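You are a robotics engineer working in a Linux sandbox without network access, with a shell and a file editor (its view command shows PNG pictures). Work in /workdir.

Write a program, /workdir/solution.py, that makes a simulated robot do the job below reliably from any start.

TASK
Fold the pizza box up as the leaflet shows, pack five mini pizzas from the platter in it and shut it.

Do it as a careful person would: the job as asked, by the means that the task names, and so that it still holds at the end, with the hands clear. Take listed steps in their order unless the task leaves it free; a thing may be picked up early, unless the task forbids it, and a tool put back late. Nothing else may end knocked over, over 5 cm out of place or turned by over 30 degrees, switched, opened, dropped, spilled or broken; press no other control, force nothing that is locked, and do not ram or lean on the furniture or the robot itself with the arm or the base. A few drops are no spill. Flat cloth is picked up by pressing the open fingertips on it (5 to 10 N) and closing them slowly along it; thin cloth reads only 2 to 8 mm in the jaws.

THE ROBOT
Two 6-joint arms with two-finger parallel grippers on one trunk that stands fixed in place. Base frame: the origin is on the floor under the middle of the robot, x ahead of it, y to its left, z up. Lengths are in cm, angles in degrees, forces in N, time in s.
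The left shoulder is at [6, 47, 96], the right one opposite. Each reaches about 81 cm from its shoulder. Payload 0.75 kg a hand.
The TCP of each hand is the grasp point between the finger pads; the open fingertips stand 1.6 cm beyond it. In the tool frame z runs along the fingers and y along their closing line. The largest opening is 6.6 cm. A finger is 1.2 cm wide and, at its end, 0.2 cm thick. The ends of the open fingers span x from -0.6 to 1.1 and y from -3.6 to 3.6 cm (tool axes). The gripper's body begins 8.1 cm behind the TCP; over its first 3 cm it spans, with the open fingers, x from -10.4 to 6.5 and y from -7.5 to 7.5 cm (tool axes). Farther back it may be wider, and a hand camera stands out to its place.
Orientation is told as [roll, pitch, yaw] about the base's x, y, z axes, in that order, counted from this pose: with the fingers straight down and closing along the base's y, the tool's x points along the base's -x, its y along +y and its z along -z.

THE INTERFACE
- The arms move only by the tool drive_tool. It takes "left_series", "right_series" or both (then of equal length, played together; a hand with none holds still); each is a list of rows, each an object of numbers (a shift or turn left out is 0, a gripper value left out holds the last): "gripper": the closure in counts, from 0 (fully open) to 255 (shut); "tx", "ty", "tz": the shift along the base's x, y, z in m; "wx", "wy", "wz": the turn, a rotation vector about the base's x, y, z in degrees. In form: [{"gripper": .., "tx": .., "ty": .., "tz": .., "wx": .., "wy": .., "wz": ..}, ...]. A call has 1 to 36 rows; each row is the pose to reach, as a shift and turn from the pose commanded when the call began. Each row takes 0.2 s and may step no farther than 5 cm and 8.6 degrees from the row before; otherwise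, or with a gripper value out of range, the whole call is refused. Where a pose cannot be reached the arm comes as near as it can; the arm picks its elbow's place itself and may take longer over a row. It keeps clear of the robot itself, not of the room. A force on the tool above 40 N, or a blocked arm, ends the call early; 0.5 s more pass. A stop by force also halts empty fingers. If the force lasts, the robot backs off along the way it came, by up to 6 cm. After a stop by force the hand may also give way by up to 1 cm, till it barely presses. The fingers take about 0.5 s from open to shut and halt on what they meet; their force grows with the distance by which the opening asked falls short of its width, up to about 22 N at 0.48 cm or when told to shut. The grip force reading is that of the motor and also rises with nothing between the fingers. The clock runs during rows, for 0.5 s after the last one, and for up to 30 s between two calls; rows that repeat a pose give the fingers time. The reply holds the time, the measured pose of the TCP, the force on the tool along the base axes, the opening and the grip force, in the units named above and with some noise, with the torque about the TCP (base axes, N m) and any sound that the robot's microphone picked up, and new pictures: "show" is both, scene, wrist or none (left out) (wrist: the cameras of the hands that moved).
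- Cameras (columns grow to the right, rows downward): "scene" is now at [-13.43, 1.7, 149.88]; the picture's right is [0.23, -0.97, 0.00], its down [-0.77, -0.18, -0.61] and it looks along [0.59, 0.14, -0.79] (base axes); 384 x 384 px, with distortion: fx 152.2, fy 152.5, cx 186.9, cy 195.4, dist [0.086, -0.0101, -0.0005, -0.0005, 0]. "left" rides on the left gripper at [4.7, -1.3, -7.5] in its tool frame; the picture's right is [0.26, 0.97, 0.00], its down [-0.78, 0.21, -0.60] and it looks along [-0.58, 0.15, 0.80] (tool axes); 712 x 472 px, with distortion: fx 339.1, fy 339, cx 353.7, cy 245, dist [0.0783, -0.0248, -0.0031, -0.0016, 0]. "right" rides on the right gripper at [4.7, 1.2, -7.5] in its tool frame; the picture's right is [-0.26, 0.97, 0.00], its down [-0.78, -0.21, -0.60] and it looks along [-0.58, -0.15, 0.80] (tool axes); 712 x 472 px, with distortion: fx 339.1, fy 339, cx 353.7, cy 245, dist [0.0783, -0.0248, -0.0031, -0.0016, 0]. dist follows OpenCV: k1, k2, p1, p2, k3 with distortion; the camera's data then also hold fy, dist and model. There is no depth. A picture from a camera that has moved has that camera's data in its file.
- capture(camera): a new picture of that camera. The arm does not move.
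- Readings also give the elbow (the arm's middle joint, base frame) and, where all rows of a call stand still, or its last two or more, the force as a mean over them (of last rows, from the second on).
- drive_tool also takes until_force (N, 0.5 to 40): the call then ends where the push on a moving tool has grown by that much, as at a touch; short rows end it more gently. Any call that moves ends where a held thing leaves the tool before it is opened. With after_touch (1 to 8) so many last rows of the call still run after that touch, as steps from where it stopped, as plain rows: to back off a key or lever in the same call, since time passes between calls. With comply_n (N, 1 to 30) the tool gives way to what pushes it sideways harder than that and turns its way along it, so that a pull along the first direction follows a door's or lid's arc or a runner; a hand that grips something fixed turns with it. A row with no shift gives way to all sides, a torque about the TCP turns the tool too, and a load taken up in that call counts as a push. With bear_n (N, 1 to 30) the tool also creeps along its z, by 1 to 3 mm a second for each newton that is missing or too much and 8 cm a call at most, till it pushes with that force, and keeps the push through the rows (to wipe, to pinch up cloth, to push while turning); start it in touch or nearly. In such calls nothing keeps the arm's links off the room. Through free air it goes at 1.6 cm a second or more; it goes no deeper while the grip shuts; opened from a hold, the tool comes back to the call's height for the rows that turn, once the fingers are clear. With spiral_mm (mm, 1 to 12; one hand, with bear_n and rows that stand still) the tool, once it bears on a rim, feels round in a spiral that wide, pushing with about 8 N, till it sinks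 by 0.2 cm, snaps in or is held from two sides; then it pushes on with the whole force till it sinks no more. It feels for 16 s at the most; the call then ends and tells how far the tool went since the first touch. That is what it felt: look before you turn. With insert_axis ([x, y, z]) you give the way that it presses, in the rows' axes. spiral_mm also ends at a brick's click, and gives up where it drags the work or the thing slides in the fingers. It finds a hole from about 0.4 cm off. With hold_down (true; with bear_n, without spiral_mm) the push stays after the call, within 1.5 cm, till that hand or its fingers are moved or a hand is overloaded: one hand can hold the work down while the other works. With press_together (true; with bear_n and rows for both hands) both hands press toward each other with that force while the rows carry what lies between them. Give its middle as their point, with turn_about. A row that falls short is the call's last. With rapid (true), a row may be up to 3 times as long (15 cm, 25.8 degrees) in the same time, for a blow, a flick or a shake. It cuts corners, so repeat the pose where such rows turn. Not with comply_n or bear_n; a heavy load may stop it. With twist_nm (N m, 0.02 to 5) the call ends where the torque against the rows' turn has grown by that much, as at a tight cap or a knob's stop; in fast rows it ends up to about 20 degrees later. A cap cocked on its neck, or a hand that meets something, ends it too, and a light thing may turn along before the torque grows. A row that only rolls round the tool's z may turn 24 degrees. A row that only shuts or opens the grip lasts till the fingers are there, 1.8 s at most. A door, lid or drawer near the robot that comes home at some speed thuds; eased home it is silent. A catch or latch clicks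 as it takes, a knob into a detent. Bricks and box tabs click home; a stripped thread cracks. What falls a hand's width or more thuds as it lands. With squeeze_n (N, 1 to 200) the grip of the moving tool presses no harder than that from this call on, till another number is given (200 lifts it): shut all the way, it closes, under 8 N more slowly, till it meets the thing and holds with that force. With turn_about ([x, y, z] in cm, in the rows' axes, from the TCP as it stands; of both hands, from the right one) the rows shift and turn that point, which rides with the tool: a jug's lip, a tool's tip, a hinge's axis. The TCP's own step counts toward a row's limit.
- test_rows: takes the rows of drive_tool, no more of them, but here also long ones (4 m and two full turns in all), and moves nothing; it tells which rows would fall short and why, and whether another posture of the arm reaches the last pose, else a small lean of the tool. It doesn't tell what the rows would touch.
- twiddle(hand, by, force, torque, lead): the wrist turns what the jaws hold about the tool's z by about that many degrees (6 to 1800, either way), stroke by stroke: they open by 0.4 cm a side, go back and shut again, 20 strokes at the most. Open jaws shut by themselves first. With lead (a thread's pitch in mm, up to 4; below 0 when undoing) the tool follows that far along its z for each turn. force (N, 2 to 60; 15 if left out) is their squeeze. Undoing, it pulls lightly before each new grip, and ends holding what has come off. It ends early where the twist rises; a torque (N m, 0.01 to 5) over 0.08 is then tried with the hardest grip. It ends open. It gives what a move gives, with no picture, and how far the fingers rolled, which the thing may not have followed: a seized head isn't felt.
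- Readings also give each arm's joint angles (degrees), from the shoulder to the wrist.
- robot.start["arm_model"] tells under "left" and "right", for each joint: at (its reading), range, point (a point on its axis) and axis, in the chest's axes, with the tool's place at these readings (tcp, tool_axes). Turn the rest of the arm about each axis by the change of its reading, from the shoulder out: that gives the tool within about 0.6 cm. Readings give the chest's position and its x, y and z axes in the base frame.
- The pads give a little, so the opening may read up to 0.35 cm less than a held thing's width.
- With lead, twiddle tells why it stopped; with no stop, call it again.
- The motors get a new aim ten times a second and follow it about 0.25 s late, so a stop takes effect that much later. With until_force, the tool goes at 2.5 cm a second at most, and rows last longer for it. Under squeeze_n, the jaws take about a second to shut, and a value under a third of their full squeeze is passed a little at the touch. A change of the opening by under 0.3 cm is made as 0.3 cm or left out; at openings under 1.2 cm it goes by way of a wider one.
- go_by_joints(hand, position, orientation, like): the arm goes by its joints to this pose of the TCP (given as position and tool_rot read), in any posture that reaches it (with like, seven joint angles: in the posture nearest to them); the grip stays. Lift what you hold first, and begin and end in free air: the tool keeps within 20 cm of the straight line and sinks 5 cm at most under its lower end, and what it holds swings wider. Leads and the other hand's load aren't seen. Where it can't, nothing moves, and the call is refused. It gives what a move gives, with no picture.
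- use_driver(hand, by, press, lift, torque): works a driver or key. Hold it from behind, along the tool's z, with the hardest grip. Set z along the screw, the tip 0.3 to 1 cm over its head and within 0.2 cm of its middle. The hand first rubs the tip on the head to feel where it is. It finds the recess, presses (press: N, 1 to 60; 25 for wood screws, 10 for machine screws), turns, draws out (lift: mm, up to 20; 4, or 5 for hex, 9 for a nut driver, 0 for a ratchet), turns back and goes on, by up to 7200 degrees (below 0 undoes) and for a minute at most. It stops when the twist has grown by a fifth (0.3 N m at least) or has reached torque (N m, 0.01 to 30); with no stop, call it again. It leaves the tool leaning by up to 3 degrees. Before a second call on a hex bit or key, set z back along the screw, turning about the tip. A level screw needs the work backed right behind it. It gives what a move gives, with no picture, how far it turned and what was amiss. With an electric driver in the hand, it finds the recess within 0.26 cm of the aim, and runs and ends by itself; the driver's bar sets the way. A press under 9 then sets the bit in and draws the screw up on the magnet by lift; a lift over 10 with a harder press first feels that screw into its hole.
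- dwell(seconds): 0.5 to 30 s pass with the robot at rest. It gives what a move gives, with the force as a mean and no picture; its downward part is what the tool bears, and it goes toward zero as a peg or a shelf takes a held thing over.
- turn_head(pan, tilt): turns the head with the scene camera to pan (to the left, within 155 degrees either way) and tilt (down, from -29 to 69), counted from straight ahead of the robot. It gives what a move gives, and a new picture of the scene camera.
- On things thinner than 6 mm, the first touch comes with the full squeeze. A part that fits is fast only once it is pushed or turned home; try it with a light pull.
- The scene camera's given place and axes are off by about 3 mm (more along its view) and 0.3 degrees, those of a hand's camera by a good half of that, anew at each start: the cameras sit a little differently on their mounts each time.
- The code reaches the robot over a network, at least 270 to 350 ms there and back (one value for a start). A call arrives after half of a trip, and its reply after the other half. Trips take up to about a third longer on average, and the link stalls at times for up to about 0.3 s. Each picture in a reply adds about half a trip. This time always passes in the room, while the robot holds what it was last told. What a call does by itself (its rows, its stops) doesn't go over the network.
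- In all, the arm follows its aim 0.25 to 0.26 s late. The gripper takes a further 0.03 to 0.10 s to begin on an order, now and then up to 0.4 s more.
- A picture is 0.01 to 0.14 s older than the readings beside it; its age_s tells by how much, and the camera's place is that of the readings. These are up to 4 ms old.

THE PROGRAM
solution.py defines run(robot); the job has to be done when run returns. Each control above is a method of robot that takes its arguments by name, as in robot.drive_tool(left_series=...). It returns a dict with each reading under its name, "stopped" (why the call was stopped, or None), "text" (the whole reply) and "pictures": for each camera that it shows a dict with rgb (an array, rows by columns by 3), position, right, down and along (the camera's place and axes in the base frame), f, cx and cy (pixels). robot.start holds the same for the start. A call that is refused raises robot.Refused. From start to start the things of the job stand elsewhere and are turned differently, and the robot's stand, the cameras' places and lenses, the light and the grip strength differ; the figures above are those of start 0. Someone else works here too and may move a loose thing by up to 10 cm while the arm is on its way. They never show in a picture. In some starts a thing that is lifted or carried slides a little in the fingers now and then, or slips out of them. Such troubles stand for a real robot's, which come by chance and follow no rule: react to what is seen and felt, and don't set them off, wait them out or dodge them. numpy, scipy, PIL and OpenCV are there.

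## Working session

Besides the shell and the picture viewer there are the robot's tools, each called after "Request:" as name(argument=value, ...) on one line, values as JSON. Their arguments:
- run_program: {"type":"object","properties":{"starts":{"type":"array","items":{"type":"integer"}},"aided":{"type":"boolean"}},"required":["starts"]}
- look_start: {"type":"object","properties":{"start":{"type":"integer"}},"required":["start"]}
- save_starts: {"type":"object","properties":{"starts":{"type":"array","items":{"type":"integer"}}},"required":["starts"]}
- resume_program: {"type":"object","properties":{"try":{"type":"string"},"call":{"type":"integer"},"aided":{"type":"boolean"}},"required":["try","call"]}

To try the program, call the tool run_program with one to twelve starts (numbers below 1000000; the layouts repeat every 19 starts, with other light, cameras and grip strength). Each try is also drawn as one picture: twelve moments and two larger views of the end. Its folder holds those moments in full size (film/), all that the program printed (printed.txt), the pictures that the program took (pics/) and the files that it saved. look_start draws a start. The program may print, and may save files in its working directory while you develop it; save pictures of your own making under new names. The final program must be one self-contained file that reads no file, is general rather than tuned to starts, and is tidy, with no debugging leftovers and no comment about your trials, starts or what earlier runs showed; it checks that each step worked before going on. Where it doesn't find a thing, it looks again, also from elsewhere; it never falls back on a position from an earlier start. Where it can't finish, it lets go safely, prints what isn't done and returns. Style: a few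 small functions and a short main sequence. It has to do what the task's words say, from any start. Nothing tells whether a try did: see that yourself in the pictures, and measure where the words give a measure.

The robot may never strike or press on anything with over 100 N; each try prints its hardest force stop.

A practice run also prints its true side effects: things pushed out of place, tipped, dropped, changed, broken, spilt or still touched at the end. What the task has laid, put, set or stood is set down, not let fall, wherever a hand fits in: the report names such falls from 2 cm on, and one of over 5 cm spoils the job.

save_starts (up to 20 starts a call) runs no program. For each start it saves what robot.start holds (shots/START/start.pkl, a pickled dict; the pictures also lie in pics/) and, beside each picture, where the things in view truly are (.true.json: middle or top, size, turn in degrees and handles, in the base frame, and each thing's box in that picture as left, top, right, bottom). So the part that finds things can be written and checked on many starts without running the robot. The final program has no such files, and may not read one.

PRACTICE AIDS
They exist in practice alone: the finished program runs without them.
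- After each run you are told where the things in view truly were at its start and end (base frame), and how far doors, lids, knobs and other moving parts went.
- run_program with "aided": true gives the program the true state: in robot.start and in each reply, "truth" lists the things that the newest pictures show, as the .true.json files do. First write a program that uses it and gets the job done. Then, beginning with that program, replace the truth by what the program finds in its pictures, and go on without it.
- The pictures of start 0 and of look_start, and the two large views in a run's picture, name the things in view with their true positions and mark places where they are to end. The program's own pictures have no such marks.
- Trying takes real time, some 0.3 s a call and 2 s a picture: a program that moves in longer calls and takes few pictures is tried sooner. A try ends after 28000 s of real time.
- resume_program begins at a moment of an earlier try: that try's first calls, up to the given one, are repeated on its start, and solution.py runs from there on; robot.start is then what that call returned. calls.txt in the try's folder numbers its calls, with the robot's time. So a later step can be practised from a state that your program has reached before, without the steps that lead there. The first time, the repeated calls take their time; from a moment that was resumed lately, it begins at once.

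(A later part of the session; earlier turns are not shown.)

Request:
run_program(starts=[28,32,34,24,22,25,37,16,2,12], aided=true)

```text
start 28: the program ran to its end; ended at 859 s after 303 calls; force stops 0; side effects: none; picture: runs/061_start28/film.png
truly, at the start (base frame, cm): pizza box middle [37.5, 3.2, 74.1], turned -27.0 degrees; mini pizza middle [32.1, -33.5, 76.0], turned -81.0 degrees; pizza box inside top [37.6, 3.3, 74.3], turned -27.0 degrees; mini pizza middle [25.1, -39.9, 76.0], turned -11.0 degrees; mini pizza middle [41.0, -46.0, 76.0], turned 69.0 degrees; mini pizza middle [40.1, -36.7, 76.0], turned 139.0 degrees; mini pizza middle [33.0, -42.9, 76.0], turned -151.0 degrees; pizza box front wall middle [31.9, -8.1, 74.1], turned to 0.0 degrees (shut 90.0, open 0.0); pizza box left front ear middle [21.1, -2.8, 74.1], turned to 0.0 degrees (shut 90.0, open 0.0); pizza box wall top middle [30.7, -10.5, 74.1], turned to 0.0 degrees (shut 90.0, open 0.0); pizza box inner wall middle [29.5, -12.9, 74.1], turned to 0.0 degrees (shut 90.0, open 0.0); platter middle [34.6, -39.0, 74.6], turned 69.0 degrees; pizza box left side middle [26.7, 8.6, 74.1], turned to 0.0 degrees (shut 90.0, open 0.0); pizza box right front ear middle [42.6, -13.6, 74.1], turned to -0.0 degrees (shut 90.0, open 0.0); pizza box right side middle [48.3, -2.2, 74.1], turned to 0.0 degrees (shut 90.0, open 0.0); pizza box back wall middle [43.2, 14.4, 74.1], turned to -0.0 degrees (shut 90.0, open 0.0)
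truly, at the end (base frame, cm): pizza box middle [42.4, 0.5, 74.2], turned -1.0 degrees; mini pizza middle [32.1, -33.5, 76.0], turned -81.0 degrees; pizza box inside top [42.4, 0.7, 74.3], turned -1.0 degrees; mini pizza middle [25.1, -39.9, 76.0], turned -11.0 degrees; mini pizza middle [41.0, -46.0, 76.0], turned 69.0 degrees; mini pizza middle [40.1, -36.7, 76.0], turned 139.0 degrees; mini pizza middle [33.0, -42.9, 76.0], turned -151.0 degrees; pizza box lid flap middle [42.8, 36.7, 74.6], turned to 13.6 degrees (shut 90.0, open 0.0); pizza box left lid wing middle [31.6, 25.6, 74.2], turned to 0.3 degrees (shut 90.0, open 0.0); pizza box lid middle [42.7, 25.1, 74.1], turned to 0.0 degrees (shut 90.0, open 0.0); pizza box right lid wing middle [51.7, 25.4, 76.0], turned to 95.2 degrees (shut 90.0, open 0.0); platter middle [34.6, -39.0, 74.6], turned 69.0 degrees; pizza box back wall middle [42.6, 13.1, 74.1], turned to -0.0 degrees (shut 90.0, open 0.0); pizza box wall top middle [42.3, -9.3, 79.0], turned to 88.7 degrees (shut 90.0, open 0.0); pizza box front wall middle [42.3, -9.7, 76.6], turned to 89.4 degrees (shut 90.0, open 0.0); pizza box inner wall middle [42.3, -9.0, 76.6], turned to 90.4 degrees (shut 90.0, open 0.0)
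truly, parts that move: pizza box front wall turns from 90 (shut) to 0 (open) degrees: 0 at the start, -0.1 to 97.8 on the way, 89.4 at the end; pizza box left front ear turns from 90 (shut) to 0 (open) degrees: 0 at the start, -17.1 to 144.2 on the way, 89.6 at the end; pizza box wall top turns from 90 (shut) to 0 (open) degrees: 0 at the start, 0 to 95 on the way, 88.7 at the end; pizza box inner wall turns from 90 (shut) to 0 (open) degrees: 0 at the start, 0 to 110.2 on the way, 90.4 at the end; pizza box left side turns from 90 (shut) to 0 (open) degrees: 0 at the start, 0 to 142.7 on the way, 90.4 at the end; pizza box right front ear turns from 90 (shut) to 0 (open) degrees: -0 at the start, -5.9 to 141.3 on the way, 89.6 at the end; pizza box right side turns from 90 (shut) to 0 (open) degrees: 0 at the start, 0 to 138.9 on the way, 89.2 at the end; pizza box back wall turns from 90 (shut) to 0 (open) degrees: -0 at the start, -0.1 to 0.2 on the way, -0 at the end
Traceback (most recent call last):
  File "solution.py", line 1645, in run
    try: _plain_run(log)
         ~~~~~~~~~~^^^^^
  File "solution.py", line 1537, in run
    left_to_do[0](bench)
    ~~~~~~~~~~~~~^^^^^^^
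  File "solution.py", line 1642, in go
    last['step'] = step.__name__; save(bench); print('== %s at #%d' % (step.__name__, base + log.n - 1), flush=True); step(bench)
                                                                                                                      ~~~~^^^^^^^
  File "solution.py", line 1412, in raise_lid
    curl(bench, bench.left, 'flap', 45, 105, 5)
    ~~~~^^^^^^^^^^^^^^^^^^^^^^^^^^^^^^^^^^^^^^^
  File "solution.py", line 1681, in curl
    _curl0(bench, arm, name, least, top, lean)
    ~~~~~~^^^^^^^^^^^^^^^^^^^^^^^^^^^^^^^^^^^^
  File "solution.py", line 1331, in curl
    bench.insist('fold the ' + name, lambda: bench.box.angles[name] >= least, once, 4 + least // 20)
    ~~~~~~~~~~~~^^^^^^^^^^^^^^^^^^^^^^^^^^^^^^^^^^^^^^^^^^^^^^^^^^^^^^^^^^^^^^^^^^^^^^^^^^^^^^^^^^^^
  File "solution.py", line 1181, in insist
    for attempt in range(tries):
                   ~~~~~^^^^^^^
TypeError: 'float' object cannot be interpreted as an integer

END [42.4  0.5 -1. ] flap 14 wing- 0 lid 0 wing+ 95 back -0 be- 86 be+ 97 top 89

start 32: the program ran to its end; ended at 872 s after 312 calls; force stops 0; side effects: none; picture: runs/061_start32/film.png
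truly, at the start (base frame, cm): pizza box middle [40.6, 9.8, 74.1], turned 18.0 degrees; mini pizza middle [59.3, -31.4, 76.0], turned 120.0 degrees; pizza box inside top [40.6, 10.0, 74.3], turned 18.0 degrees; mini pizza middle [50.6, -35.0, 76.0], turned -170.0 degrees; mini pizza middle [52.7, -25.8, 76.0], turned -100.0 degrees; mini pizza middle [44.1, -29.5, 76.0], turned -30.0 degrees; mini pizza middle [57.1, -40.5, 76.0], turned 50.0 degrees; pizza box left side middle [29.1, 6.1, 74.1], turned to 0.0 degrees (shut 90.0, open 0.0); pizza box left front ear middle [33.0, -6.0, 74.1], turned to -0.0 degrees (shut 90.0, open 0.0); pizza box front wall middle [44.4, -2.2, 74.1], turned to -0.0 degrees (shut 90.0, open 0.0); pizza box wall top middle [45.3, -4.8, 74.1], turned to -0.0 degrees (shut 90.0, open 0.0); pizza box left back ear middle [25.3, 18.1, 74.1], turned to 0.0 degrees (shut 90.0, open 0.0); pizza box inner wall middle [46.1, -7.3, 74.1], turned to 0.0 degrees (shut 90.0, open 0.0); pizza box back wall middle [36.8, 21.8, 74.1], turned to -0.0 degrees (shut 90.0, open 0.0); platter middle [53.3, -31.8, 74.6], turned 50.0 degrees; pizza box right side middle [52.1, 13.5, 74.1], turned to 0.0 degrees (shut 90.0, open 0.0)
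truly, at the end (base frame, cm): pizza box middle [41.6, -0.1, 74.2], turned -4.0 degrees; mini pizza middle [59.3, -31.4, 76.0], turned 120.0 degrees; pizza box inside top [41.6, 0.0, 74.3], turned -4.0 degrees; mini pizza middle [50.6, -35.0, 76.0], turned -170.0 degrees; mini pizza middle [52.7, -25.8, 76.0], turned -100.0 degrees; mini pizza middle [44.1, -29.5, 76.0], turned -30.0 degrees; mini pizza middle [57.1, -40.5, 76.0], turned 50.0 degrees; pizza box lid flap middle [43.8, 36.0, 74.6], turned to 13.5 degrees (shut 90.0, open 0.0); pizza box left lid wing middle [32.1, 25.4, 74.2], turned to 0.3 degrees (shut 90.0, open 0.0); pizza box lid middle [43.1, 24.4, 74.1], turned to 0.0 degrees (shut 90.0, open 0.0); pizza box right lid wing middle [52.2, 24.2, 76.0], turned to 94.5 degrees (shut 90.0, open 0.0); pizza box back wall middle [42.4, 12.4, 74.2], turned to -0.0 degrees (shut 90.0, open 0.0); pizza box wall top middle [41.0, -10.0, 79.0], turned to 90.3 degrees (shut 90.0, open 0.0); pizza box front wall middle [41.0, -10.3, 76.6], turned to 89.4 degrees (shut 90.0, open 0.0); pizza box inner wall middle [41.0, -9.6, 76.6], turned to 88.8 degrees (shut 90.0, open 0.0); platter middle [53.3, -31.8, 74.6], turned 50.0 degrees
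truly, parts that move: pizza box left side turns from 90 (shut) to 0 (open) degrees: 0 at the start, 0 to 136.8 on the way, 89.3 at the end; pizza box left front ear turns from 90 (shut) to 0 (open) degrees: -0 at the start, -3.9 to 141.7 on the way, 89.6 at the end; pizza box front wall turns from 90 (shut) to 0 (open) degrees: -0 at the start, -0.1 to 100 on the way, 89.4 at the end; pizza box wall top turns from 90 (shut) to 0 (open) degrees: -0 at the start, -0 to 97.3 on the way, 90.3 at the end; pizza box left back ear turns from 90 (shut) to 0 (open) degrees: 0 at the start, -3.9 to 172 on the way, 91 at the end; pizza box inner wall turns from 90 (shut) to 0 (open) degrees: 0 at the start, 0 to 110.6 on the way, 88.8 at the end; pizza box back wall turns from 90 (shut) to 0 (open) degrees: -0 at the start, -0.1 to 0.4 on the way, -0 at the end; pizza box right side turns from 90 (shut) to 0 (open) degrees: 0 at the start, 0 to 134.3 on the way, 89.3 at the end
Traceback (most recent call last):
  File "solution.py", line 1645, in run
    try: _plain_run(log)
         ~~~~~~~~~~^^^^^
  File "solution.py", line 1537, in run
    left_to_do[0](bench)
    ~~~~~~~~~~~~~^^^^^^^
  File "solution.py", line 1642, in go
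    last['step'] = step.__name__; save(bench); print('== %s at #%d' % (step.__name__, base + log.n - 1), flush=True); step(bench)
                                                                                                                      ~~~~^^^^^^^
  File "solution.py", line 1412, in raise_lid
    curl(bench, bench.left, 'flap', 45, 105, 5)
    ~~~~^^^^^^^^^^^^^^^^^^^^^^^^^^^^^^^^^^^^^^^
  File "solution.py", line 1681, in curl
    _curl0(bench, arm, name, least, top, lean)
    ~~~~~~^^^^^^^^^^^^^^^^^^^^^^^^^^^^^^^^^^^^
  File "solution.py", line 1331, in curl
    bench.insist('fold the ' + name, lambda: bench.box.angles[name] >= least, once, 4 + least // 20)
    ~~~~~~~~~~~~^^^^^^^^^^^^^^^^^^^^^^^^^^^^^^^^^^^^^^^^^^^^^^^^^^^^^^^^^^^^^^^^^^^^^^^^^^^^^^^^^^^^
  File "solution.py", line 1181, in insist
    for attempt in range(tries):
                   ~~~~~^^^^^^^
TypeError: 'float' object cannot be interpreted as an integer

END [41.6 -0.1 -4. ] flap 14 wing- 0 lid 0 wing+ 94 back -0 be- 91 be+ 93 top 90 front 89

start 34: the program ran to its end; ended at 833 s after 299 calls; force stops 0; side effects: none; picture: runs/061_start34/film.png
truly, at the start (base frame, cm): pizza box middle [36.1, 2.5, 74.1], turned -1.0 degrees; mini pizza middle [52.4, -38.0, 76.0], turned 131.0 degrees; pizza box inside top [36.1, 2.6, 74.3], turned -1.0 degrees; mini pizza middle [43.6, -23.4, 76.0], turned -149.0 degrees; mini pizza middle [43.0, -38.7, 76.0], turned 61.0 degrees; mini pizza middle [48.0, -30.7, 76.0], turned -9.0 degrees; mini pizza middle [38.6, -31.3, 76.0], turned -79.0 degrees; pizza box left side middle [24.1, 2.6, 74.1], turned to 0.0 degrees (shut 90.0, open 0.0); pizza box left front ear middle [23.9, -10.1, 74.1], turned to -0.0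 degrees (shut 90.0, open 0.0); pizza box front wall middle [36.0, -10.1, 74.1], turned to -0.0 degrees (shut 90.0, open 0.0); pizza box wall top middle [35.9, -12.8, 74.1], turned to 0.0 degrees (shut 90.0, open 0.0); pizza box inner wall middle [35.9, -15.5, 74.1], turned to 0.0 degrees (shut 90.0, open 0.0); pizza box left back ear middle [24.3, 15.2, 74.1], turned to 0.0 degrees (shut 90.0, open 0.0); pizza box back wall middle [36.3, 15.1, 74.1], turned to -0.0 degrees (shut 90.0, open 0.0); pizza box right side middle [48.2, 2.3, 74.1], turned to 0.0 degrees (shut 90.0, open 0.0); pizza box right front ear middle [48.0, -10.4, 74.1], turned to -0.0 degrees (shut 90.0, open 0.0)
truly, at the end (base frame, cm): pizza box middle [41.3, 1.0, 74.2], turned -1.0 degrees; mini pizza middle [52.4, -38.0, 76.0], turned 131.0 degrees; pizza box inside top [41.3, 1.2, 74.3], turned -1.0 degrees; mini pizza middle [43.6, -23.4, 76.0], turned -149.0 degrees; mini pizza middle [43.0, -38.7, 76.0], turned 61.0 degrees; mini pizza middle [48.0, -30.7, 76.0], turned -9.0 degrees; mini pizza middle [38.6, -31.3, 76.0], turned -79.0 degrees; pizza box lid flap middle [42.1, 37.2, 74.6], turned to 14.5 degrees (shut 90.0, open 0.0); pizza box left lid wing middle [30.7, 26.2, 74.2], turned to 0.3 degrees (shut 90.0, open 0.0); pizza box lid middle [41.8, 25.6, 74.1], turned to 0.0 degrees (shut 90.0, open 0.0); pizza box right lid wing middle [50.9, 25.8, 76.0], turned to 95.3 degrees (shut 90.0, open 0.0); pizza box back wall middle [41.6, 13.6, 74.2], turned to -0.0 degrees (shut 90.0, open 0.0); platter middle [44.4, -32.9, 74.6], turned -149.0 degrees; pizza box wall top middle [41.1, -8.8, 79.0], turned to 90.1 degrees (shut 90.0, open 0.0); pizza box front wall middle [41.1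, -9.2, 76.6], turned to 89.4 degrees (shut 90.0, open 0.0); pizza box inner wall middle [41.1, -8.4, 76.6], turned to 89.1 degrees (shut 90.0, open 0.0)
truly, parts that move: pizza box left side turns from 90 (shut) to 0 (open) degrees: 0 at the start, 0 to 137 on the way, 89.3 at the end; pizza box left front ear turns from 90 (shut) to 0 (open) degrees: -0 at the start, -4.3 to 142.2 on the way, 89.6 at the end; pizza box front wall turns from 90 (shut) to 0 (open) degrees: -0 at the start, -0.1 to 99.7 on the way, 89.4 at the end; pizza box wall top turns from 90 (shut) to 0 (open) degrees: 0 at the start, 0 to 90.2 on the way, 90.1 at the end; pizza box inner wall turns from 90 (shut) to 0 (open) degrees: 0 at the start, 0 to 111.7 on the way, 89.1 at the end; pizza box left back ear turns from 90 (shut) to 0 (open) degrees: 0 at the start, -4.3 to 171.2 on the way, 90.8 at the end; pizza box back wall turns from 90 (shut) to 0 (open) degrees: -0 at the start, -0.1 to 0.5 on the way, -0 at the end; pizza box right side turns from 90 (shut) to 0 (open) degrees: 0 at the start, 0 to 125 on the way, 89.2 at the end
Traceback (most recent call last):
  File "solution.py", line 1645, in run
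    try: _plain_run(log)
         ~~~~~~~~~~^^^^^
  File "solution.py", line 1537, in run
    left_to_do[0](bench)
    ~~~~~~~~~~~~~^^^^^^^
  File "solution.py", line 1642, in go
    last['step'] = step.__name__; save(bench); print('== %s at #%d' % (step.__name__, base + log.n - 1), flush=True); step(bench)
                                                                                                                      ~~~~^^^^^^^
  File "solution.py", line 1412, in raise_lid
    curl(bench, bench.left, 'flap', 45, 105, 5)
    ~~~~^^^^^^^^^^^^^^^^^^^^^^^^^^^^^^^^^^^^^^^
  File "solution.py", line 1681, in curl
    _curl0(bench, arm, name, least, top, lean)
    ~~~~~~^^^^^^^^^^^^^^^^^^^^^^^^^^^^^^^^^^^^
  File "solution.py", line 1331, in curl
    bench.insist('fold the ' + name, lambda: bench.box.angles[name] >= least, once, 4 + least // 20)
    ~~~~~~~~~~~~^^^^^^^^^^^^^^^^^^^^^^^^^^^^^^^^^^^^^^^^^^^^^^^^^^^^^^^^^^^^^^^^^^^^^^^^^^^^^^^^^^^^
  File "solution.py", line 1181, in insist
    for attempt in range(tries):
                   ~~~~~^^^^^^^
TypeError: 'float' object cannot be interpreted as an integer

END [41.3  1.  -1. ] flap 14 wing- 0 lid 0 wing+ 95 back -0 be- 91 be+ 91 top 90

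start 24: the program ran to its end; ended at 922 s after 336 calls; force stops 2, the hardest at 44 N; side effects: none; picture: runs/061_start24/film.png
truly, at the start (base frame, cm): pizza box middle [41.7, 12.0, 74.1], turned -5.0 degrees; mini pizza middle [52.1, -33.6, 76.0], turned 131.0 degrees; pizza box inside top [41.7, 12.2, 74.3], turned -5.0 degrees; mini pizza middle [43.7, -35.2, 76.0], turned -9.0 degrees; mini pizza middle [46.3, -26.2, 76.0], turned 61.0 degrees; mini pizza middle [38.0, -27.8, 76.0], turned -79.0 degrees; mini pizza middle [54.7, -24.6, 76.0], turned -159.0 degrees; pizza box left side middle [29.7, 13.1, 74.1], turned to 0.0 degrees (shut 90.0, open 0.0); pizza box front wall middle [40.6, -0.5, 74.1], turned to -0.0 degrees (shut 90.0, open 0.0); pizza box left front ear middle [28.6, 0.4, 74.1], turned to -0.0 degrees (shut 90.0, open 0.0); pizza box wall top middle [40.4, -3.3, 74.1], turned to 0.0 degrees (shut 90.0, open 0.0); pizza box inner wall middle [40.1, -5.9, 74.1], turned to 0.0 degrees (shut 90.0, open 0.0); pizza box left back ear middle [30.8, 25.5, 74.1], turned to 0.0 degrees (shut 90.0, open 0.0); pizza box back wall middle [42.8, 24.5, 74.1], turned to -0.0 degrees (shut 90.0, open 0.0); pizza box right side middle [53.7, 10.9, 74.1], turned to 0.0 degrees (shut 90.0, open 0.0); platter middle [47.1, -30.3, 74.6], turned -79.0 degrees
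truly, at the end (base frame, cm): pizza box middle [41.8, 0.1, 74.2], turned -3.0 degrees; mini pizza middle [52.1, -33.6, 76.0], turned 131.0 degrees; pizza box inside top [41.8, 0.2, 74.3], turned -3.0 degrees; mini pizza middle [43.7, -35.2, 76.0], turned -9.0 degrees; mini pizza middle [46.3, -26.2, 76.0], turned 61.0 degrees; mini pizza middle [38.0, -27.8, 76.0], turned -79.0 degrees; mini pizza middle [54.7, -24.6, 76.0], turned -159.0 degrees; pizza box lid flap middle [43.7, 36.2, 74.6], turned to 13.1 degrees (shut 90.0, open 0.0); pizza box left lid wing middle [32.0, 25.6, 74.2], turned to 0.3 degrees (shut 90.0, open 0.0); pizza box lid middle [43.1, 24.7, 74.1], turned to 0.1 degrees (shut 90.0, open 0.0); pizza box right lid wing middle [52.0, 24.5, 76.0], turned to 97.8 degrees (shut 90.0, open 0.0); pizza box back wall middle [42.5, 12.6, 74.2], turned to -0.1 degrees (shut 90.0, open 0.0); platter middle [47.1, -30.3, 74.6], turned -79.0 degrees; pizza box wall top middle [41.3, -9.8, 79.0], turned to 88.4 degrees (shut 90.0, open 0.0); pizza box front wall middle [41.3, -10.1, 76.6], turned to 89.4 degrees (shut 90.0, open 0.0); pizza box inner wall middle [41.3, -9.4, 76.6], turned to 90.8 degrees (shut 90.0, open 0.0)
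truly, parts that move: pizza box left side turns from 90 (shut) to 0 (open) degrees: 0 at the start, 0 to 135.3 on the way, 89.1 at the end; pizza box front wall turns from 90 (shut) to 0 (open) degrees: -0 at the start, -0.1 to 100 on the way, 89.4 at the end; pizza box left front ear turns from 90 (shut) to 0 (open) degrees: -0 at the start, -1.6 to 144.8 on the way, 89.6 at the end; pizza box wall top turns from 90 (shut) to 0 (open) degrees: 0 at the start, 0 to 95.5 on the way, 88.4 at the end; pizza box inner wall turns from 90 (shut) to 0 (open) degrees: 0 at the start, 0 to 112.7 on the way, 90.8 at the end; pizza box left back ear turns from 90 (shut) to 0 (open) degrees: 0 at the start, -1.5 to 172 on the way, 90.6 at the end; pizza box back wall turns from 90 (shut) to 0 (open) degrees: -0 at the start, -0.2 to 0.1 on the way, -0.1 at the end; pizza box right side turns from 90 (shut) to 0 (open) degrees: 0 at the start, 0 to 139.8 on the way, 89.1 at the end
Traceback (most recent call last):
  File "solution.py", line 1645, in run
    try: _plain_run(log)
         ~~~~~~~~~~^^^^^
  File "solution.py", line 1537, in run
    left_to_do[0](bench)
    ~~~~~~~~~~~~~^^^^^^^
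  File "solution.py", line 1642, in go
    last['step'] = step.__name__; save(bench); print('== %s at #%d' % (step.__name__, base + log.n - 1), flush=True); step(bench)
                                                                                                                      ~~~~^^^^^^^
  File "solution.py", line 1412, in raise_lid
    curl(bench, bench.left, 'flap', 45, 105, 5)
    ~~~~^^^^^^^^^^^^^^^^^^^^^^^^^^^^^^^^^^^^^^^
  File "solution.py", line 1681, in curl
    _curl0(bench, arm, name, least, top, lean)
    ~~~~~~^^^^^^^^^^^^^^^^^^^^^^^^^^^^^^^^^^^^
  File "solution.py", line 1331, in curl
    bench.insist('fold the ' + name, lambda: bench.box.angles[name] >= least, once, 4 + least // 20)
    ~~~~~~~~~~~~^^^^^^^^^^^^^^^^^^^^^^^^^^^^^^^^^^^^^^^^^^^^^^^^^^^^^^^^^^^^^^^^^^^^^^^^^^^^^^^^^^^^
  File "solution.py", line 1181, in insist
    for attempt in range(tries):
                   ~~~~~^^^^^^^
TypeError: 'float' object cannot be interpreted as an integer

END [41.8  0.1 -3. ] flap 13 wing- 0 lid 0 wing+ 98 back -0 be- 91 be+ 90 top 88

start 22: the program ran to its end; ended at 833 s after 319 calls; force stops 1, the hardest at 40 N; side effects: none; picture: runs/061_start22/film.png
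truly, at the start (base frame, cm): pizza box middle [45.9, 6.6, 74.1], turned 10.0 degrees; mini pizza middle [47.8, -23.2, 76.0], turned 46.0 degrees; pizza box inside top [45.9, 6.8, 74.3], turned 10.0 degrees; mini pizza middle [42.9, -31.3, 76.0], turned -24.0 degrees; mini pizza middle [51.5, -31.9, 76.0], turned 116.0 degrees; mini pizza middle [56.3, -23.8, 76.0], turned -174.0 degrees; mini pizza middle [39.3, -22.6, 76.0], turned -94.0 degrees; pizza box left side middle [34.1, 4.5, 74.1], turned to 0.0 degrees (shut 90.0, open 0.0); pizza box left front ear middle [36.2, -8.0, 74.1], turned to -0.0 degrees (shut 90.0, open 0.0); platter middle [47.5, -27.4, 74.6], turned -94.0 degrees; pizza box left back ear middle [32.0, 16.9, 74.1], turned to 0.0 degrees (shut 90.0, open 0.0); pizza box front wall middle [48.1, -5.8, 74.1], turned to -0.0 degrees (shut 90.0, open 0.0); pizza box wall top middle [48.5, -8.5, 74.1], turned to 0.0 degrees (shut 90.0, open 0.0); pizza box back wall middle [43.8, 19.0, 74.1], turned to -0.0 degrees (shut 90.0, open 0.0); pizza box inner wall middle [49.0, -11.2, 74.1], turned to 0.0 degrees (shut 90.0, open 0.0); pizza box right side middle [57.8, 8.6, 74.1], turned to 0.0 degrees (shut 90.0, open 0.0)
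truly, at the end (base frame, cm): pizza box middle [42.3, 0.5, 74.2], turned 1.0 degrees; mini pizza middle [47.8, -23.2, 76.0], turned 46.0 degrees; pizza box inside top [42.3, 0.7, 74.3], turned 1.0 degrees; mini pizza middle [42.9, -31.3, 76.0], turned -24.0 degrees; mini pizza middle [51.5, -31.9, 76.0], turned 116.0 degrees; mini pizza middle [56.3, -23.8, 76.0], turned -174.0 degrees; mini pizza middle [39.3, -22.6, 76.0], turned -94.0 degrees; pizza box right back ear middle [50.2, 10.4, 77.4], turned to 91.4 degrees (shut 90.0, open 0.0); pizza box back wall middle [42.1, 13.1, 74.2], turned to 0.0 degrees (shut 90.0, open 0.0); pizza box lid middle [42.0, 25.2, 74.1], turned to -0.0 degrees (shut 90.0, open 0.0); pizza box right side middle [52.8, 0.6, 76.4], turned to 68.0 degrees (shut 90.0, open 0.0); pizza box left side middle [31.6, 0.5, 76.4], turned to 65.7 degrees (shut 90.0, open 0.0); pizza box right lid wing middle [53.1, 25.6, 74.2], turned to 0.1 degrees (shut 90.0, open 0.0); pizza box left lid wing middle [30.9, 25.4, 74.2], turned to 0.0 degrees (shut 90.0, open 0.0); pizza box inner wall middle [42.4, -14.6, 80.2], turned to 9.6 degrees (shut 90.0, open 0.0); platter middle [47.5, -27.4, 74.6], turned -94.0 degrees
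truly, parts that move: pizza box left side turns from 90 (shut) to 0 (open) degrees: 0 at the start, 0 to 135.5 on the way, 65.7 at the end; pizza box left front ear turns from 90 (shut) to 0 (open) degrees: -0 at the start, -1.8 to 141.3 on the way, 72.8 at the end; pizza box left back ear turns from 90 (shut) to 0 (open) degrees: 0 at the start, -1.7 to 172 on the way, 91.1 at the end; pizza box front wall turns from 90 (shut) to 0 (open) degrees: -0 at the start, -0.8 to 98.3 on the way, 47.2 at the end; pizza box wall top turns from 90 (shut) to 0 (open) degrees: 0 at the start, -1.7 to 14.4 on the way, 1.3 at the end; pizza box back wall turns from 90 (shut) to 0 (open) degrees: -0 at the start, -0 to 0.1 on the way, 0 at the end; pizza box inner wall turns from 90 (shut) to 0 (open) degrees: 0 at the start, 0 to 26.4 on the way, 9.6 at the end; pizza box right side turns from 90 (shut) to 0 (open) degrees: 0 at the start, 0 to 139.2 on the way, 68 at the end
Stopped: could not slide the box into place. Not done: roll front, raise lid, pack, shut.
END [42.3  0.5  1. ] be- 91 be+ 91 back 0 lid -0 side+ 68 side- 66 wing+ 0 wing- 0 inner 10

start 25: the program ran to its end; ended at 909 s after 357 calls; force stops 0; side effects: none; picture: runs/061_start25/film.png
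truly, at the start (base frame, cm): pizza box middle [46.6, 15.2, 74.1], turned -12.0 degrees; mini pizza middle [50.6, -31.6, 76.0], turned -154.0 degrees; pizza box inside top [46.7, 15.4, 74.3], turned -12.0 degrees; mini pizza middle [50.1, -22.2, 76.0], turned -84.0 degrees; mini pizza middle [58.3, -35.1, 76.0], turned 66.0 degrees; mini pizza middle [42.8, -28.1, 76.0], turned -14.0 degrees; mini pizza middle [57.9, -25.7, 76.0], turned 136.0 degrees; platter middle [52.3, -27.8, 74.6], turned 66.0 degrees; pizza box left front ear middle [32.1, 5.3, 74.1], turned to -0.0 degrees (shut 90.0, open 0.0); pizza box left side middle [34.8, 17.7, 74.1], turned to 0.0 degrees (shut 90.0, open 0.0); pizza box front wall middle [44.0, 2.9, 74.1], turned to -0.0 degrees (shut 90.0, open 0.0); pizza box wall top middle [43.4, 0.2, 74.1], turned to -0.0 degrees (shut 90.0, open 0.0); pizza box inner wall middle [42.8, -2.4, 74.1], turned to 0.0 degrees (shut 90.0, open 0.0); pizza box left back ear middle [37.5, 30.0, 74.1], turned to 0.0 degrees (shut 90.0, open 0.0); pizza box right front ear middle [55.7, 0.2, 74.1], turned to -0.0 degrees (shut 90.0, open 0.0); pizza box back wall middle [49.3, 27.5, 74.1], turned to -0.0 degrees (shut 90.0, open 0.0)
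truly, at the end (base frame, cm): pizza box middle [42.0, 1.2, 74.2], turned 2.0 degrees; mini pizza middle [50.6, -31.6, 76.0], turned -154.0 degrees; pizza box inside top [42.0, 1.4, 74.3], turned 2.0 degrees; mini pizza middle [50.1, -22.2, 76.0], turned -84.0 degrees; mini pizza middle [58.3, -35.1, 76.0], turned 66.0 degrees; mini pizza middle [42.8, -28.1, 76.0], turned -14.0 degrees; mini pizza middle [57.9, -25.7, 76.0], turned 136.0 degrees; pizza box left back ear middle [33.6, 10.8, 77.4], turned to 87.6 degrees (shut 90.0, open 0.0); pizza box right back ear middle [49.6, 11.4, 77.4], turned to 89.8 degrees (shut 90.0, open 0.0); pizza box back wall middle [41.5, 13.8, 74.2], turned to -0.0 degrees (shut 90.0, open 0.0); pizza box lid middle [41.0, 25.8, 74.1], turned to 0.0 degrees (shut 90.0, open 0.0); pizza box left lid wing middle [29.9, 25.7, 74.2], turned to 0.0 degrees (shut 90.0, open 0.0); pizza box right lid wing middle [52.1, 26.6, 74.2], turned to 0.1 degrees (shut 90.0, open 0.0); pizza box left side middle [31.5, 0.8, 76.4], turned to 68.5 degrees (shut 90.0, open 0.0); pizza box right side middle [52.6, 1.7, 76.4], turned to 68.3 degrees (shut 90.0, open 0.0); pizza box inner wall middle [42.6, -13.9, 80.2], turned to 10.2 degrees (shut 90.0, open 0.0)
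truly, parts that move: pizza box left front ear turns from 90 (shut) to 0 (open) degrees: -0 at the start, -7.7 to 140 on the way, 72 at the end; pizza box left side turns from 90 (shut) to 0 (open) degrees: 0 at the start, 0 to 138.9 on the way, 68.5 at the end; pizza box front wall turns from 90 (shut) to 0 (open) degrees: -0 at the start, -0.1 to 98 on the way, 46.8 at the end; pizza box wall top turns from 90 (shut) to 0 (open) degrees: -0 at the start, -0 to 14.8 on the way, 1.2 at the end; pizza box inner wall turns from 90 (shut) to 0 (open) degrees: 0 at the start, 0 to 26.7 on the way, 10.2 at the end; pizza box left back ear turns from 90 (shut) to 0 (open) degrees: 0 at the start, -7.7 to 171.4 on the way, 87.6 at the end; pizza box right front ear turns from 90 (shut) to 0 (open) degrees: -0 at the start, -8.1 to 139.7 on the way, 71.9 at the end; pizza box back wall turns from 90 (shut) to 0 (open) degrees: -0 at the start, -0 to 0.1 on the way, -0 at the end
Stopped: could not slide the box into place. Not done: roll front, raise lid, pack, shut.
END [42.   1.2  2. ] be- 88 be+ 90 back -0 lid 0 wing- 0 wing+ 0 side- 68 side+ 68 inner 10

start 37: the program ran to its end; ended at 909 s after 327 calls; force stops 0; side effects: none; picture: runs/061_start37/film.png
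truly, at the start (base frame, cm): pizza box middle [42.4, 7.4, 74.1], turned -22.0 degrees; mini pizza middle [36.7, -35.2, 76.0], turned 106.0 degrees; pizza box inside top [42.5, 7.6, 74.3], turned -22.0 degrees; mini pizza middle [41.3, -43.4, 76.0], turned 36.0 degrees; mini pizza middle [41.5, -28.1, 76.0], turned -114.0 degrees; mini pizza middle [46.1, -36.3, 76.0], turned 176.0 degrees; mini pizza middle [32.0, -42.2, 76.0], turned -34.0 degrees; pizza box left front ear middle [26.5, 0.0, 74.1], turned to -0.0 degrees (shut 90.0, open 0.0); pizza box wall top middle [36.8, -6.8, 74.1], turned to 0.0 degrees (shut 90.0, open 0.0); pizza box inner wall middle [35.8, -9.3, 74.1], turned to 0.0 degrees (shut 90.0, open 0.0); pizza box front wall middle [37.8, -4.3, 74.1], turned to -0.0 degrees (shut 90.0, open 0.0); pizza box left side middle [31.2, 11.9, 74.1], turned to 0.0 degrees (shut 90.0, open 0.0); pizza box right front ear middle [49.0, -8.8, 74.1], turned to -0.0 degrees (shut 90.0, open 0.0); pizza box right side middle [53.7, 3.0, 74.1], turned to 0.0 degrees (shut 90.0, open 0.0); pizza box left back ear middle [35.8, 23.5, 74.1], turned to 0.0 degrees (shut 90.0, open 0.0); platter middle [40.2, -37.5, 74.6], turned -34.0 degrees
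truly, at the end (base frame, cm): pizza box middle [41.7, 0.8, 74.2], turned 0.0 degrees; mini pizza middle [36.7, -35.2, 76.0], turned 106.0 degrees; pizza box inside top [41.7, 1.0, 74.3], turned 0.0 degrees; mini pizza middle [41.3, -43.4, 76.0], turned 36.0 degrees; mini pizza middle [41.5, -28.1, 76.0], turned -114.0 degrees; mini pizza middle [46.1, -36.3, 76.0], turned 176.0 degrees; mini pizza middle [32.0, -42.2, 76.0], turned -34.0 degrees; pizza box lid flap middle [41.7, 37.0, 74.6], turned to 14.5 degrees (shut 90.0, open 0.0); pizza box left lid wing middle [30.7, 25.8, 74.2], turned to 0.3 degrees (shut 90.0, open 0.0); pizza box lid middle [41.7, 25.5, 74.1], turned to 0.1 degrees (shut 90.0, open 0.0); pizza box right lid wing middle [50.7, 25.8, 76.0], turned to 96.8 degrees (shut 90.0, open 0.0); platter middle [40.2, -37.5, 74.6], turned -34.0 degrees; pizza box back wall middle [41.7, 13.4, 74.2], turned to -0.1 degrees (shut 90.0, open 0.0); pizza box wall top middle [41.7, -9.0, 79.0], turned to 88.5 degrees (shut 90.0, open 0.0); pizza box left front ear middle [35.0, -9.0, 76.6], turned to 89.6 degrees (shut 90.0, open 0.0); pizza box front wall middle [41.7, -9.3, 76.6], turned to 89.4 degrees (shut 90.0, open 0.0)
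truly, parts that move: pizza box left front ear turns from 90 (shut) to 0 (open) degrees: -0 at the start, -0.4 to 142.7 on the way, 89.6 at the end; pizza box wall top turns from 90 (shut) to 0 (open) degrees: 0 at the start, 0 to 88.5 on the way, 88.5 at the end; pizza box inner wall turns from 90 (shut) to 0 (open) degrees: 0 at the start, 0 to 110.2 on the way, 90.7 at the end; pizza box front wall turns from 90 (shut) to 0 (open) degrees: -0 at the start, -0.1 to 99.7 on the way, 89.4 at the end; pizza box left side turns from 90 (shut) to 0 (open) degrees: 0 at the start, 0 to 134.1 on the way, 89.2 at the end; pizza box right front ear turns from 90 (shut) to 0 (open) degrees: -0 at the start, -4.5 to 138.6 on the way, 89.6 at the end; pizza box right side turns from 90 (shut) to 0 (open) degrees: 0 at the start, 0 to 138.3 on the way, 89.1 at the end; pizza box left back ear turns from 90 (shut) to 0 (open) degrees: 0 at the start, 0 to 172 on the way, 93.2 at the end
Traceback (most recent call last):
  File "solution.py", line 1645, in run
    try: _plain_run(log)
         ~~~~~~~~~~^^^^^
  File "solution.py", line 1537, in run
    left_to_do[0](bench)
    ~~~~~~~~~~~~~^^^^^^^
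  File "solution.py", line 1642, in go
    last['step'] = step.__name__; save(bench); print('== %s at #%d' % (step.__name__, base + log.n - 1), flush=True); step(bench)
                                                                                                                      ~~~~^^^^^^^
  File "solution.py", line 1412, in raise_lid
    curl(bench, bench.left, 'flap', 45, 105, 5)
    ~~~~^^^^^^^^^^^^^^^^^^^^^^^^^^^^^^^^^^^^^^^
  File "solution.py", line 1681, in curl
    _curl0(bench, arm, name, least, top, lean)
    ~~~~~~^^^^^^^^^^^^^^^^^^^^^^^^^^^^^^^^^^^^
  File "solution.py", line 1331, in curl
    bench.insist('fold the ' + name, lambda: bench.box.angles[name] >= least, once, 4 + least // 20)
    ~~~~~~~~~~~~^^^^^^^^^^^^^^^^^^^^^^^^^^^^^^^^^^^^^^^^^^^^^^^^^^^^^^^^^^^^^^^^^^^^^^^^^^^^^^^^^^^^
  File "solution.py", line 1181, in insist
    for attempt in range(tries):
                   ~~~~~^^^^^^^
TypeError: 'float' object cannot be interpreted as an integer

END [41.7  0.8  0. ] flap 14 wing- 0 lid 0 wing+ 97 back -0 be- 93 be+ 90 top 88

start 16: the program ran to its end; ended at 1006 s after 369 calls; force stops 1, the hardest at 47 N; side effects: none; picture: runs/061_start16/film.png
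truly, at the start (base frame, cm): pizza box middle [34.3, 5.0, 74.1], turned 2.0 degrees; mini pizza middle [49.1, -42.9, 76.0], turned 113.0 degrees; pizza box inside top [34.3, 5.2, 74.3], turned 2.0 degrees; mini pizza middle [40.0, -40.6, 76.0], turned 43.0 degrees; mini pizza middle [45.3, -26.3, 76.0], turned -167.0 degrees; mini pizza middle [47.2, -34.6, 76.0], turned -27.0 degrees; mini pizza middle [38.1, -32.3, 76.0], turned -97.0 degrees; pizza box front wall middle [34.9, -7.5, 74.1], turned to -0.0 degrees (shut 90.0, open 0.0); pizza box wall top middle [35.0, -10.3, 74.1], turned to -0.0 degrees (shut 90.0, open 0.0); platter middle [43.1, -35.5, 74.6], turned -167.0 degrees; pizza box inner wall middle [35.1, -12.9, 74.1], turned to 0.0 degrees (shut 90.0, open 0.0); pizza box right side middle [46.4, 5.6, 74.1], turned to 0.0 degrees (shut 90.0, open 0.0); pizza box right front ear middle [46.9, -7.2, 74.1], turned to -0.0 degrees (shut 90.0, open 0.0); pizza box left side middle [22.3, 4.5, 74.1], turned to 0.0 degrees (shut 90.0, open 0.0); pizza box left front ear middle [22.8, -8.2, 74.1], turned to -0.0 degrees (shut 90.0, open 0.0); pizza box back wall middle [33.8, 17.6, 74.1], turned to -0.0 degrees (shut 90.0, open 0.0)
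truly, at the end (base frame, cm): pizza box middle [40.4, 0.8, 74.2], turned 4.0 degrees; mini pizza middle [49.1, -42.9, 76.0], turned 113.0 degrees; pizza box inside top [40.4, 0.9, 74.3], turned 4.0 degrees; mini pizza middle [40.0, -40.6, 76.0], turned 43.0 degrees; mini pizza middle [45.3, -26.3, 76.0], turned -167.0 degrees; mini pizza middle [47.2, -34.6, 76.0], turned -27.0 degrees; mini pizza middle [38.1, -32.3, 76.0], turned -97.0 degrees; pizza box left lid wing middle [27.8, 25.0, 74.2], turned to 0.3 degrees (shut 90.0, open 0.0); pizza box lid flap middle [38.2, 36.9, 74.6], turned to 14.0 degrees (shut 90.0, open 0.0); pizza box lid middle [38.9, 25.4, 74.1], turned to 0.0 degrees (shut 90.0, open 0.0); platter middle [43.1, -35.5, 74.6], turned -167.0 degrees; pizza box right lid wing middle [47.9, 26.2, 76.0], turned to 96.4 degrees (shut 90.0, open 0.0); pizza box left back ear middle [32.8, 10.0, 76.6], turned to 92.3 degrees (shut 90.0, open 0.0); pizza box left front ear middle [34.3, -9.5, 76.6], turned to 89.6 degrees (shut 90.0, open 0.0); pizza box wall top middle [41.0, -9.1, 79.0], turned to 89.1 degrees (shut 90.0, open 0.0); pizza box back wall middle [39.6, 13.3, 74.1], turned to -0.0 degrees (shut 90.0, open 0.0)
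truly, parts that move: pizza box front wall turns from 90 (shut) to 0 (open) degrees: -0 at the start, -0.1 to 99.2 on the way, 89.4 at the end; pizza box wall top turns from 90 (shut) to 0 (open) degrees: -0 at the start, -0 to 96.8 on the way, 89.1 at the end; pizza box inner wall turns from 90 (shut) to 0 (open) degrees: 0 at the start, 0 to 112.3 on the way, 90 at the end; pizza box right side turns from 90 (shut) to 0 (open) degrees: 0 at the start, 0 to 140.4 on the way, 89.1 at the end; pizza box right front ear turns from 90 (shut) to 0 (open) degrees: -0 at the start, -8.6 to 138.9 on the way, 89.6 at the end; pizza box left side turns from 90 (shut) to 0 (open) degrees: 0 at the start, 0 to 133.9 on the way, 89.1 at the end; pizza box left front ear turns from 90 (shut) to 0 (open) degrees: -0 at the start, -0.3 to 146.4 on the way, 89.6 at the end; pizza box back wall turns from 90 (shut) to 0 (open) degrees: -0 at the start, -0.2 to 0.3 on the way, -0 at the end
Traceback (most recent call last):
  File "solution.py", line 1645, in run
    try: _plain_run(log)
         ~~~~~~~~~~^^^^^
  File "solution.py", line 1537, in run
    left_to_do[0](bench)
    ~~~~~~~~~~~~~^^^^^^^
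  File "solution.py", line 1642, in go
    last['step'] = step.__name__; save(bench); print('== %s at #%d' % (step.__name__, base + log.n - 1), flush=True); step(bench)
                                                                                                                      ~~~~^^^^^^^
  File "solution.py", line 1412, in raise_lid
    curl(bench, bench.left, 'flap', 45, 105, 5)
    ~~~~^^^^^^^^^^^^^^^^^^^^^^^^^^^^^^^^^^^^^^^
  File "solution.py", line 1681, in curl
    _curl0(bench, arm, name, least, top, lean)
    ~~~~~~^^^^^^^^^^^^^^^^^^^^^^^^^^^^^^^^^^^^
  File "solution.py", line 1331, in curl
    bench.insist('fold the ' + name, lambda: bench.box.angles[name] >= least, once, 4 + least // 20)
    ~~~~~~~~~~~~^^^^^^^^^^^^^^^^^^^^^^^^^^^^^^^^^^^^^^^^^^^^^^^^^^^^^^^^^^^^^^^^^^^^^^^^^^^^^^^^^^^^
  File "solution.py", line 1181, in insist
    for attempt in range(tries):
                   ~~~~~^^^^^^^
TypeError: 'float' object cannot be interpreted as an integer

END [40.4  0.8  4. ] wing- 0 flap 14 lid 0 wing+ 96 be- 92 fe- 90 top 89 back -0

start 2: the program ran to its end; ended at 863 s after 290 calls; force stops 0; side effects: none; picture: runs/061_start2/film.png
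truly, at the start (base frame, cm): pizza box middle [36.3, 11.6, 74.1], turned -23.0 degrees; mini pizza middle [43.3, -40.2, 76.0], turned 39.0 degrees; pizza box inside top [36.4, 11.8, 74.3], turned -23.0 degrees; mini pizza middle [47.2, -31.7, 76.0], turned 109.0 degrees; mini pizza middle [41.8, -25.0, 76.0], turned -111.0 degrees; mini pizza middle [32.6, -26.9, 76.0], turned -41.0 degrees; mini pizza middle [37.9, -33.6, 76.0], turned 179.0 degrees; pizza box front wall middle [31.4, 0.1, 74.1], turned to -0.0 degrees (shut 90.0, open 0.0); pizza box wall top middle [30.3, -2.4, 74.1], turned to -0.0 degrees (shut 90.0, open 0.0); pizza box inner wall middle [29.2, -4.9, 74.1], turned to 0.0 degrees (shut 90.0, open 0.0); pizza box right front ear middle [42.4, -4.8, 74.1], turned to -0.0 degrees (shut 90.0, open 0.0); pizza box right side middle [47.4, 6.9, 74.1], turned to 0.0 degrees (shut 90.0, open 0.0); pizza box left side middle [25.2, 16.4, 74.1], turned to 0.0 degrees (shut 90.0, open 0.0); platter middle [41.2, -30.9, 74.6], turned 39.0 degrees; pizza box back wall middle [41.3, 23.2, 74.1], turned to -0.0 degrees (shut 90.0, open 0.0); pizza box right back ear middle [52.3, 18.4, 74.1], turned to 0.0 degrees (shut 90.0, open 0.0)
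truly, at the end (base frame, cm): pizza box middle [42.1, 1.4, 74.2], turned 8.0 degrees; mini pizza middle [43.3, -40.2, 76.0], turned 39.0 degrees; pizza box inside top [42.0, 1.5, 74.3], turned 8.0 degrees; mini pizza middle [47.2, -31.7, 76.0], turned 109.0 degrees; mini pizza middle [41.8, -25.0, 76.0], turned -111.0 degrees; mini pizza middle [32.6, -26.9, 76.0], turned -41.0 degrees; mini pizza middle [37.9, -33.6, 76.0], turned 179.0 degrees; pizza box right front ear middle [52.2, -7.1, 77.8], turned to 90.3 degrees (shut 90.0, open 0.0); pizza box left side middle [32.0, -0.1, 76.5], turned to 76.8 degrees (shut 90.0, open 0.0); pizza box inner wall middle [43.9, -10.9, 76.3], turned to 75.1 degrees (shut 90.0, open 0.0); pizza box wall top middle [44.2, -13.2, 75.7], turned to 84.6 degrees (shut 90.0, open 0.0); pizza box front wall middle [43.9, -11.0, 74.8], turned to 14.7 degrees (shut 90.0, open 0.0); pizza box right side middle [53.1, 3.0, 76.1], turned to 52.8 degrees (shut 90.0, open 0.0); pizza box left front ear middle [36.2, -9.3, 77.2], turned to 93.0 degrees (shut 90.0, open 0.0); pizza box back wall middle [40.2, 13.8, 74.2], turned to -0.0 degrees (shut 90.0, open 0.0); pizza box right back ear middle [49.5, 12.3, 77.7], turned to 92.5 degrees (shut 90.0, open 0.0)
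truly, parts that move: pizza box front wall turns from 90 (shut) to 0 (open) degrees: -0 at the start, -0.1 to 98.5 on the way, 14.7 at the end; pizza box wall top turns from 90 (shut) to 0 (open) degrees: -0 at the start, -0 to 96.6 on the way, 84.6 at the end; pizza box inner wall turns from 90 (shut) to 0 (open) degrees: 0 at the start, 0 to 87 on the way, 75.1 at the end; pizza box right front ear turns from 90 (shut) to 0 (open) degrees: -0 at the start, -5.3 to 140.4 on the way, 90.3 at the end; pizza box right side turns from 90 (shut) to 0 (open) degrees: 0 at the start, 0 to 137.6 on the way, 52.8 at the end; pizza box left side turns from 90 (shut) to 0 (open) degrees: 0 at the start, 0 to 143.6 on the way, 76.8 at the end; pizza box back wall turns from 90 (shut) to 0 (open) degrees: -0 at the start, -0.2 to 0.6 on the way, -0 at the end; pizza box right back ear turns from 90 (shut) to 0 (open) degrees: 0 at the start, -5.3 to 172 on the way, 92.5 at the end
Stopped: could not roll the front wall. Not done: roll front, raise lid, pack, shut.
END [42.1  1.4  8. ] fe+ 90 side- 77 be- 90 inner 75 top 85 front 15 side+ 53 fe- 93 back -0

start 12: the program ran to its end; ended at 836 s after 302 calls; force stops 0; side effects: none; picture: runs/061_start12/film.png
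truly, at the start (base frame, cm): pizza box middle [40.1, 6.6, 74.1], turned -1.0 degrees; mini pizza middle [35.9, -25.5, 76.0], turned -84.0 degrees; pizza box inside top [40.1, 6.8, 74.3], turned -1.0 degrees; mini pizza middle [43.7, -29.0, 76.0], turned 136.0 degrees; mini pizza middle [28.6, -31.5, 76.0], turned -14.0 degrees; mini pizza middle [44.2, -38.4, 76.0], turned 66.0 degrees; mini pizza middle [36.4, -35.0, 76.0], turned -154.0 degrees; pizza box left front ear middle [27.9, -5.9, 74.1], turned to -0.0 degrees (shut 90.0, open 0.0); pizza box left side middle [28.1, 6.8, 74.1], turned to 0.0 degrees (shut 90.0, open 0.0); pizza box front wall middle [39.9, -6.0, 74.1], turned to -0.0 degrees (shut 90.0, open 0.0); pizza box wall top middle [39.9, -8.7, 74.1], turned to -0.0 degrees (shut 90.0, open 0.0); pizza box inner wall middle [39.9, -11.4, 74.1], turned to 0.0 degrees (shut 90.0, open 0.0); pizza box left back ear middle [28.3, 19.3, 74.1], turned to 0.0 degrees (shut 90.0, open 0.0); pizza box right front ear middle [52.0, -6.3, 74.1], turned to -0.0 degrees (shut 90.0, open 0.0); pizza box back wall middle [40.3, 19.2, 74.1], turned to -0.0 degrees (shut 90.0, open 0.0); pizza box right side middle [52.2, 6.4, 74.1], turned to 0.0 degrees (shut 90.0, open 0.0)
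truly, at the end (base frame, cm): pizza box middle [41.5, -0.1, 74.2], turned -3.0 degrees; mini pizza middle [35.9, -25.5, 76.0], turned -84.0 degrees; pizza box inside top [41.6, 0.1, 74.3], turned -3.0 degrees; mini pizza middle [43.7, -29.0, 76.0], turned 136.0 degrees; mini pizza middle [28.6, -31.5, 76.0], turned -14.0 degrees; mini pizza middle [44.2, -38.4, 76.0], turned 66.0 degrees; mini pizza middle [36.4, -35.0, 76.0], turned -154.0 degrees; pizza box lid flap middle [43.2, 36.0, 74.6], turned to 13.9 degrees (shut 90.0, open 0.0); pizza box left lid wing middle [31.6, 25.3, 74.2], turned to 0.2 degrees (shut 90.0, open 0.0); pizza box lid middle [42.7, 24.5, 74.1], turned to 0.0 degrees (shut 90.0, open 0.0); pizza box right lid wing middle [51.7, 24.4, 76.0], turned to 97.2 degrees (shut 90.0, open 0.0); platter middle [38.1, -31.1, 74.6], turned 66.0 degrees; pizza box back wall middle [42.1, 12.5, 74.2], turned to -0.0 degrees (shut 90.0, open 0.0); pizza box wall top middle [41.1, -10.0, 79.0], turned to 86.7 degrees (shut 90.0, open 0.0); pizza box front wall middle [41.1, -10.3, 76.6], turned to 89.4 degrees (shut 90.0, open 0.0); pizza box inner wall middle [41.1, -9.6, 76.6], turned to 92.4 degrees (shut 90.0, open 0.0)
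truly, parts that move: pizza box left front ear turns from 90 (shut) to 0 (open) degrees: -0 at the start, -0.7 to 141.7 on the way, 89.6 at the end; pizza box left side turns from 90 (shut) to 0 (open) degrees: 0 at the start, 0 to 134.5 on the way, 89.1 at the end; pizza box front wall turns from 90 (shut) to 0 (open) degrees: -0 at the start, -0.1 to 99.1 on the way, 89.4 at the end; pizza box wall top turns from 90 (shut) to 0 (open) degrees: -0 at the start, -0 to 97.2 on the way, 86.7 at the end; pizza box inner wall turns from 90 (shut) to 0 (open) degrees: 0 at the start, 0 to 113.1 on the way, 92.4 at the end; pizza box left back ear turns from 90 (shut) to 0 (open) degrees: 0 at the start, -0.6 to 172 on the way, 93.1 at the end; pizza box right front ear turns from 90 (shut) to 0 (open) degrees: -0 at the start, -3.1 to 140.4 on the way, 89.6 at the end; pizza box back wall turns from 90 (shut) to 0 (open) degrees: -0 at the start, -0.1 to 0.4 on the way, -0 at the end
Traceback (most recent call last):
  File "solution.py", line 1645, in run
    try: _plain_run(log)
         ~~~~~~~~~~^^^^^
  File "solution.py", line 1537, in run
    left_to_do[0](bench)
    ~~~~~~~~~~~~~^^^^^^^
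  File "solution.py", line 1642, in go
    last['step'] = step.__name__; save(bench); print('== %s at #%d' % (step.__name__, base + log.n - 1), flush=True); step(bench)
                                                                                                                      ~~~~^^^^^^^
  File "solution.py", line 1412, in raise_lid
    curl(bench, bench.left, 'flap', 45, 105, 5)
    ~~~~^^^^^^^^^^^^^^^^^^^^^^^^^^^^^^^^^^^^^^^
  File "solution.py", line 1681, in curl
    _curl0(bench, arm, name, least, top, lean)
    ~~~~~~^^^^^^^^^^^^^^^^^^^^^^^^^^^^^^^^^^^^
  File "solution.py", line 1331, in curl
    bench.insist('fold the ' + name, lambda: bench.box.angles[name] >= least, once, 4 + least // 20)
    ~~~~~~~~~~~~^^^^^^^^^^^^^^^^^^^^^^^^^^^^^^^^^^^^^^^^^^^^^^^^^^^^^^^^^^^^^^^^^^^^^^^^^^^^^^^^^^^^
  File "solution.py", line 1181, in insist
    for attempt in range(tries):
                   ~~~~~^^^^^^^
TypeError: 'float' object cannot be interpreted as an integer

END [41.5 -0.1 -3. ] flap 14 wing- 0 lid 0 wing+ 97 back -0 be- 93 be+ 91 top 87
```

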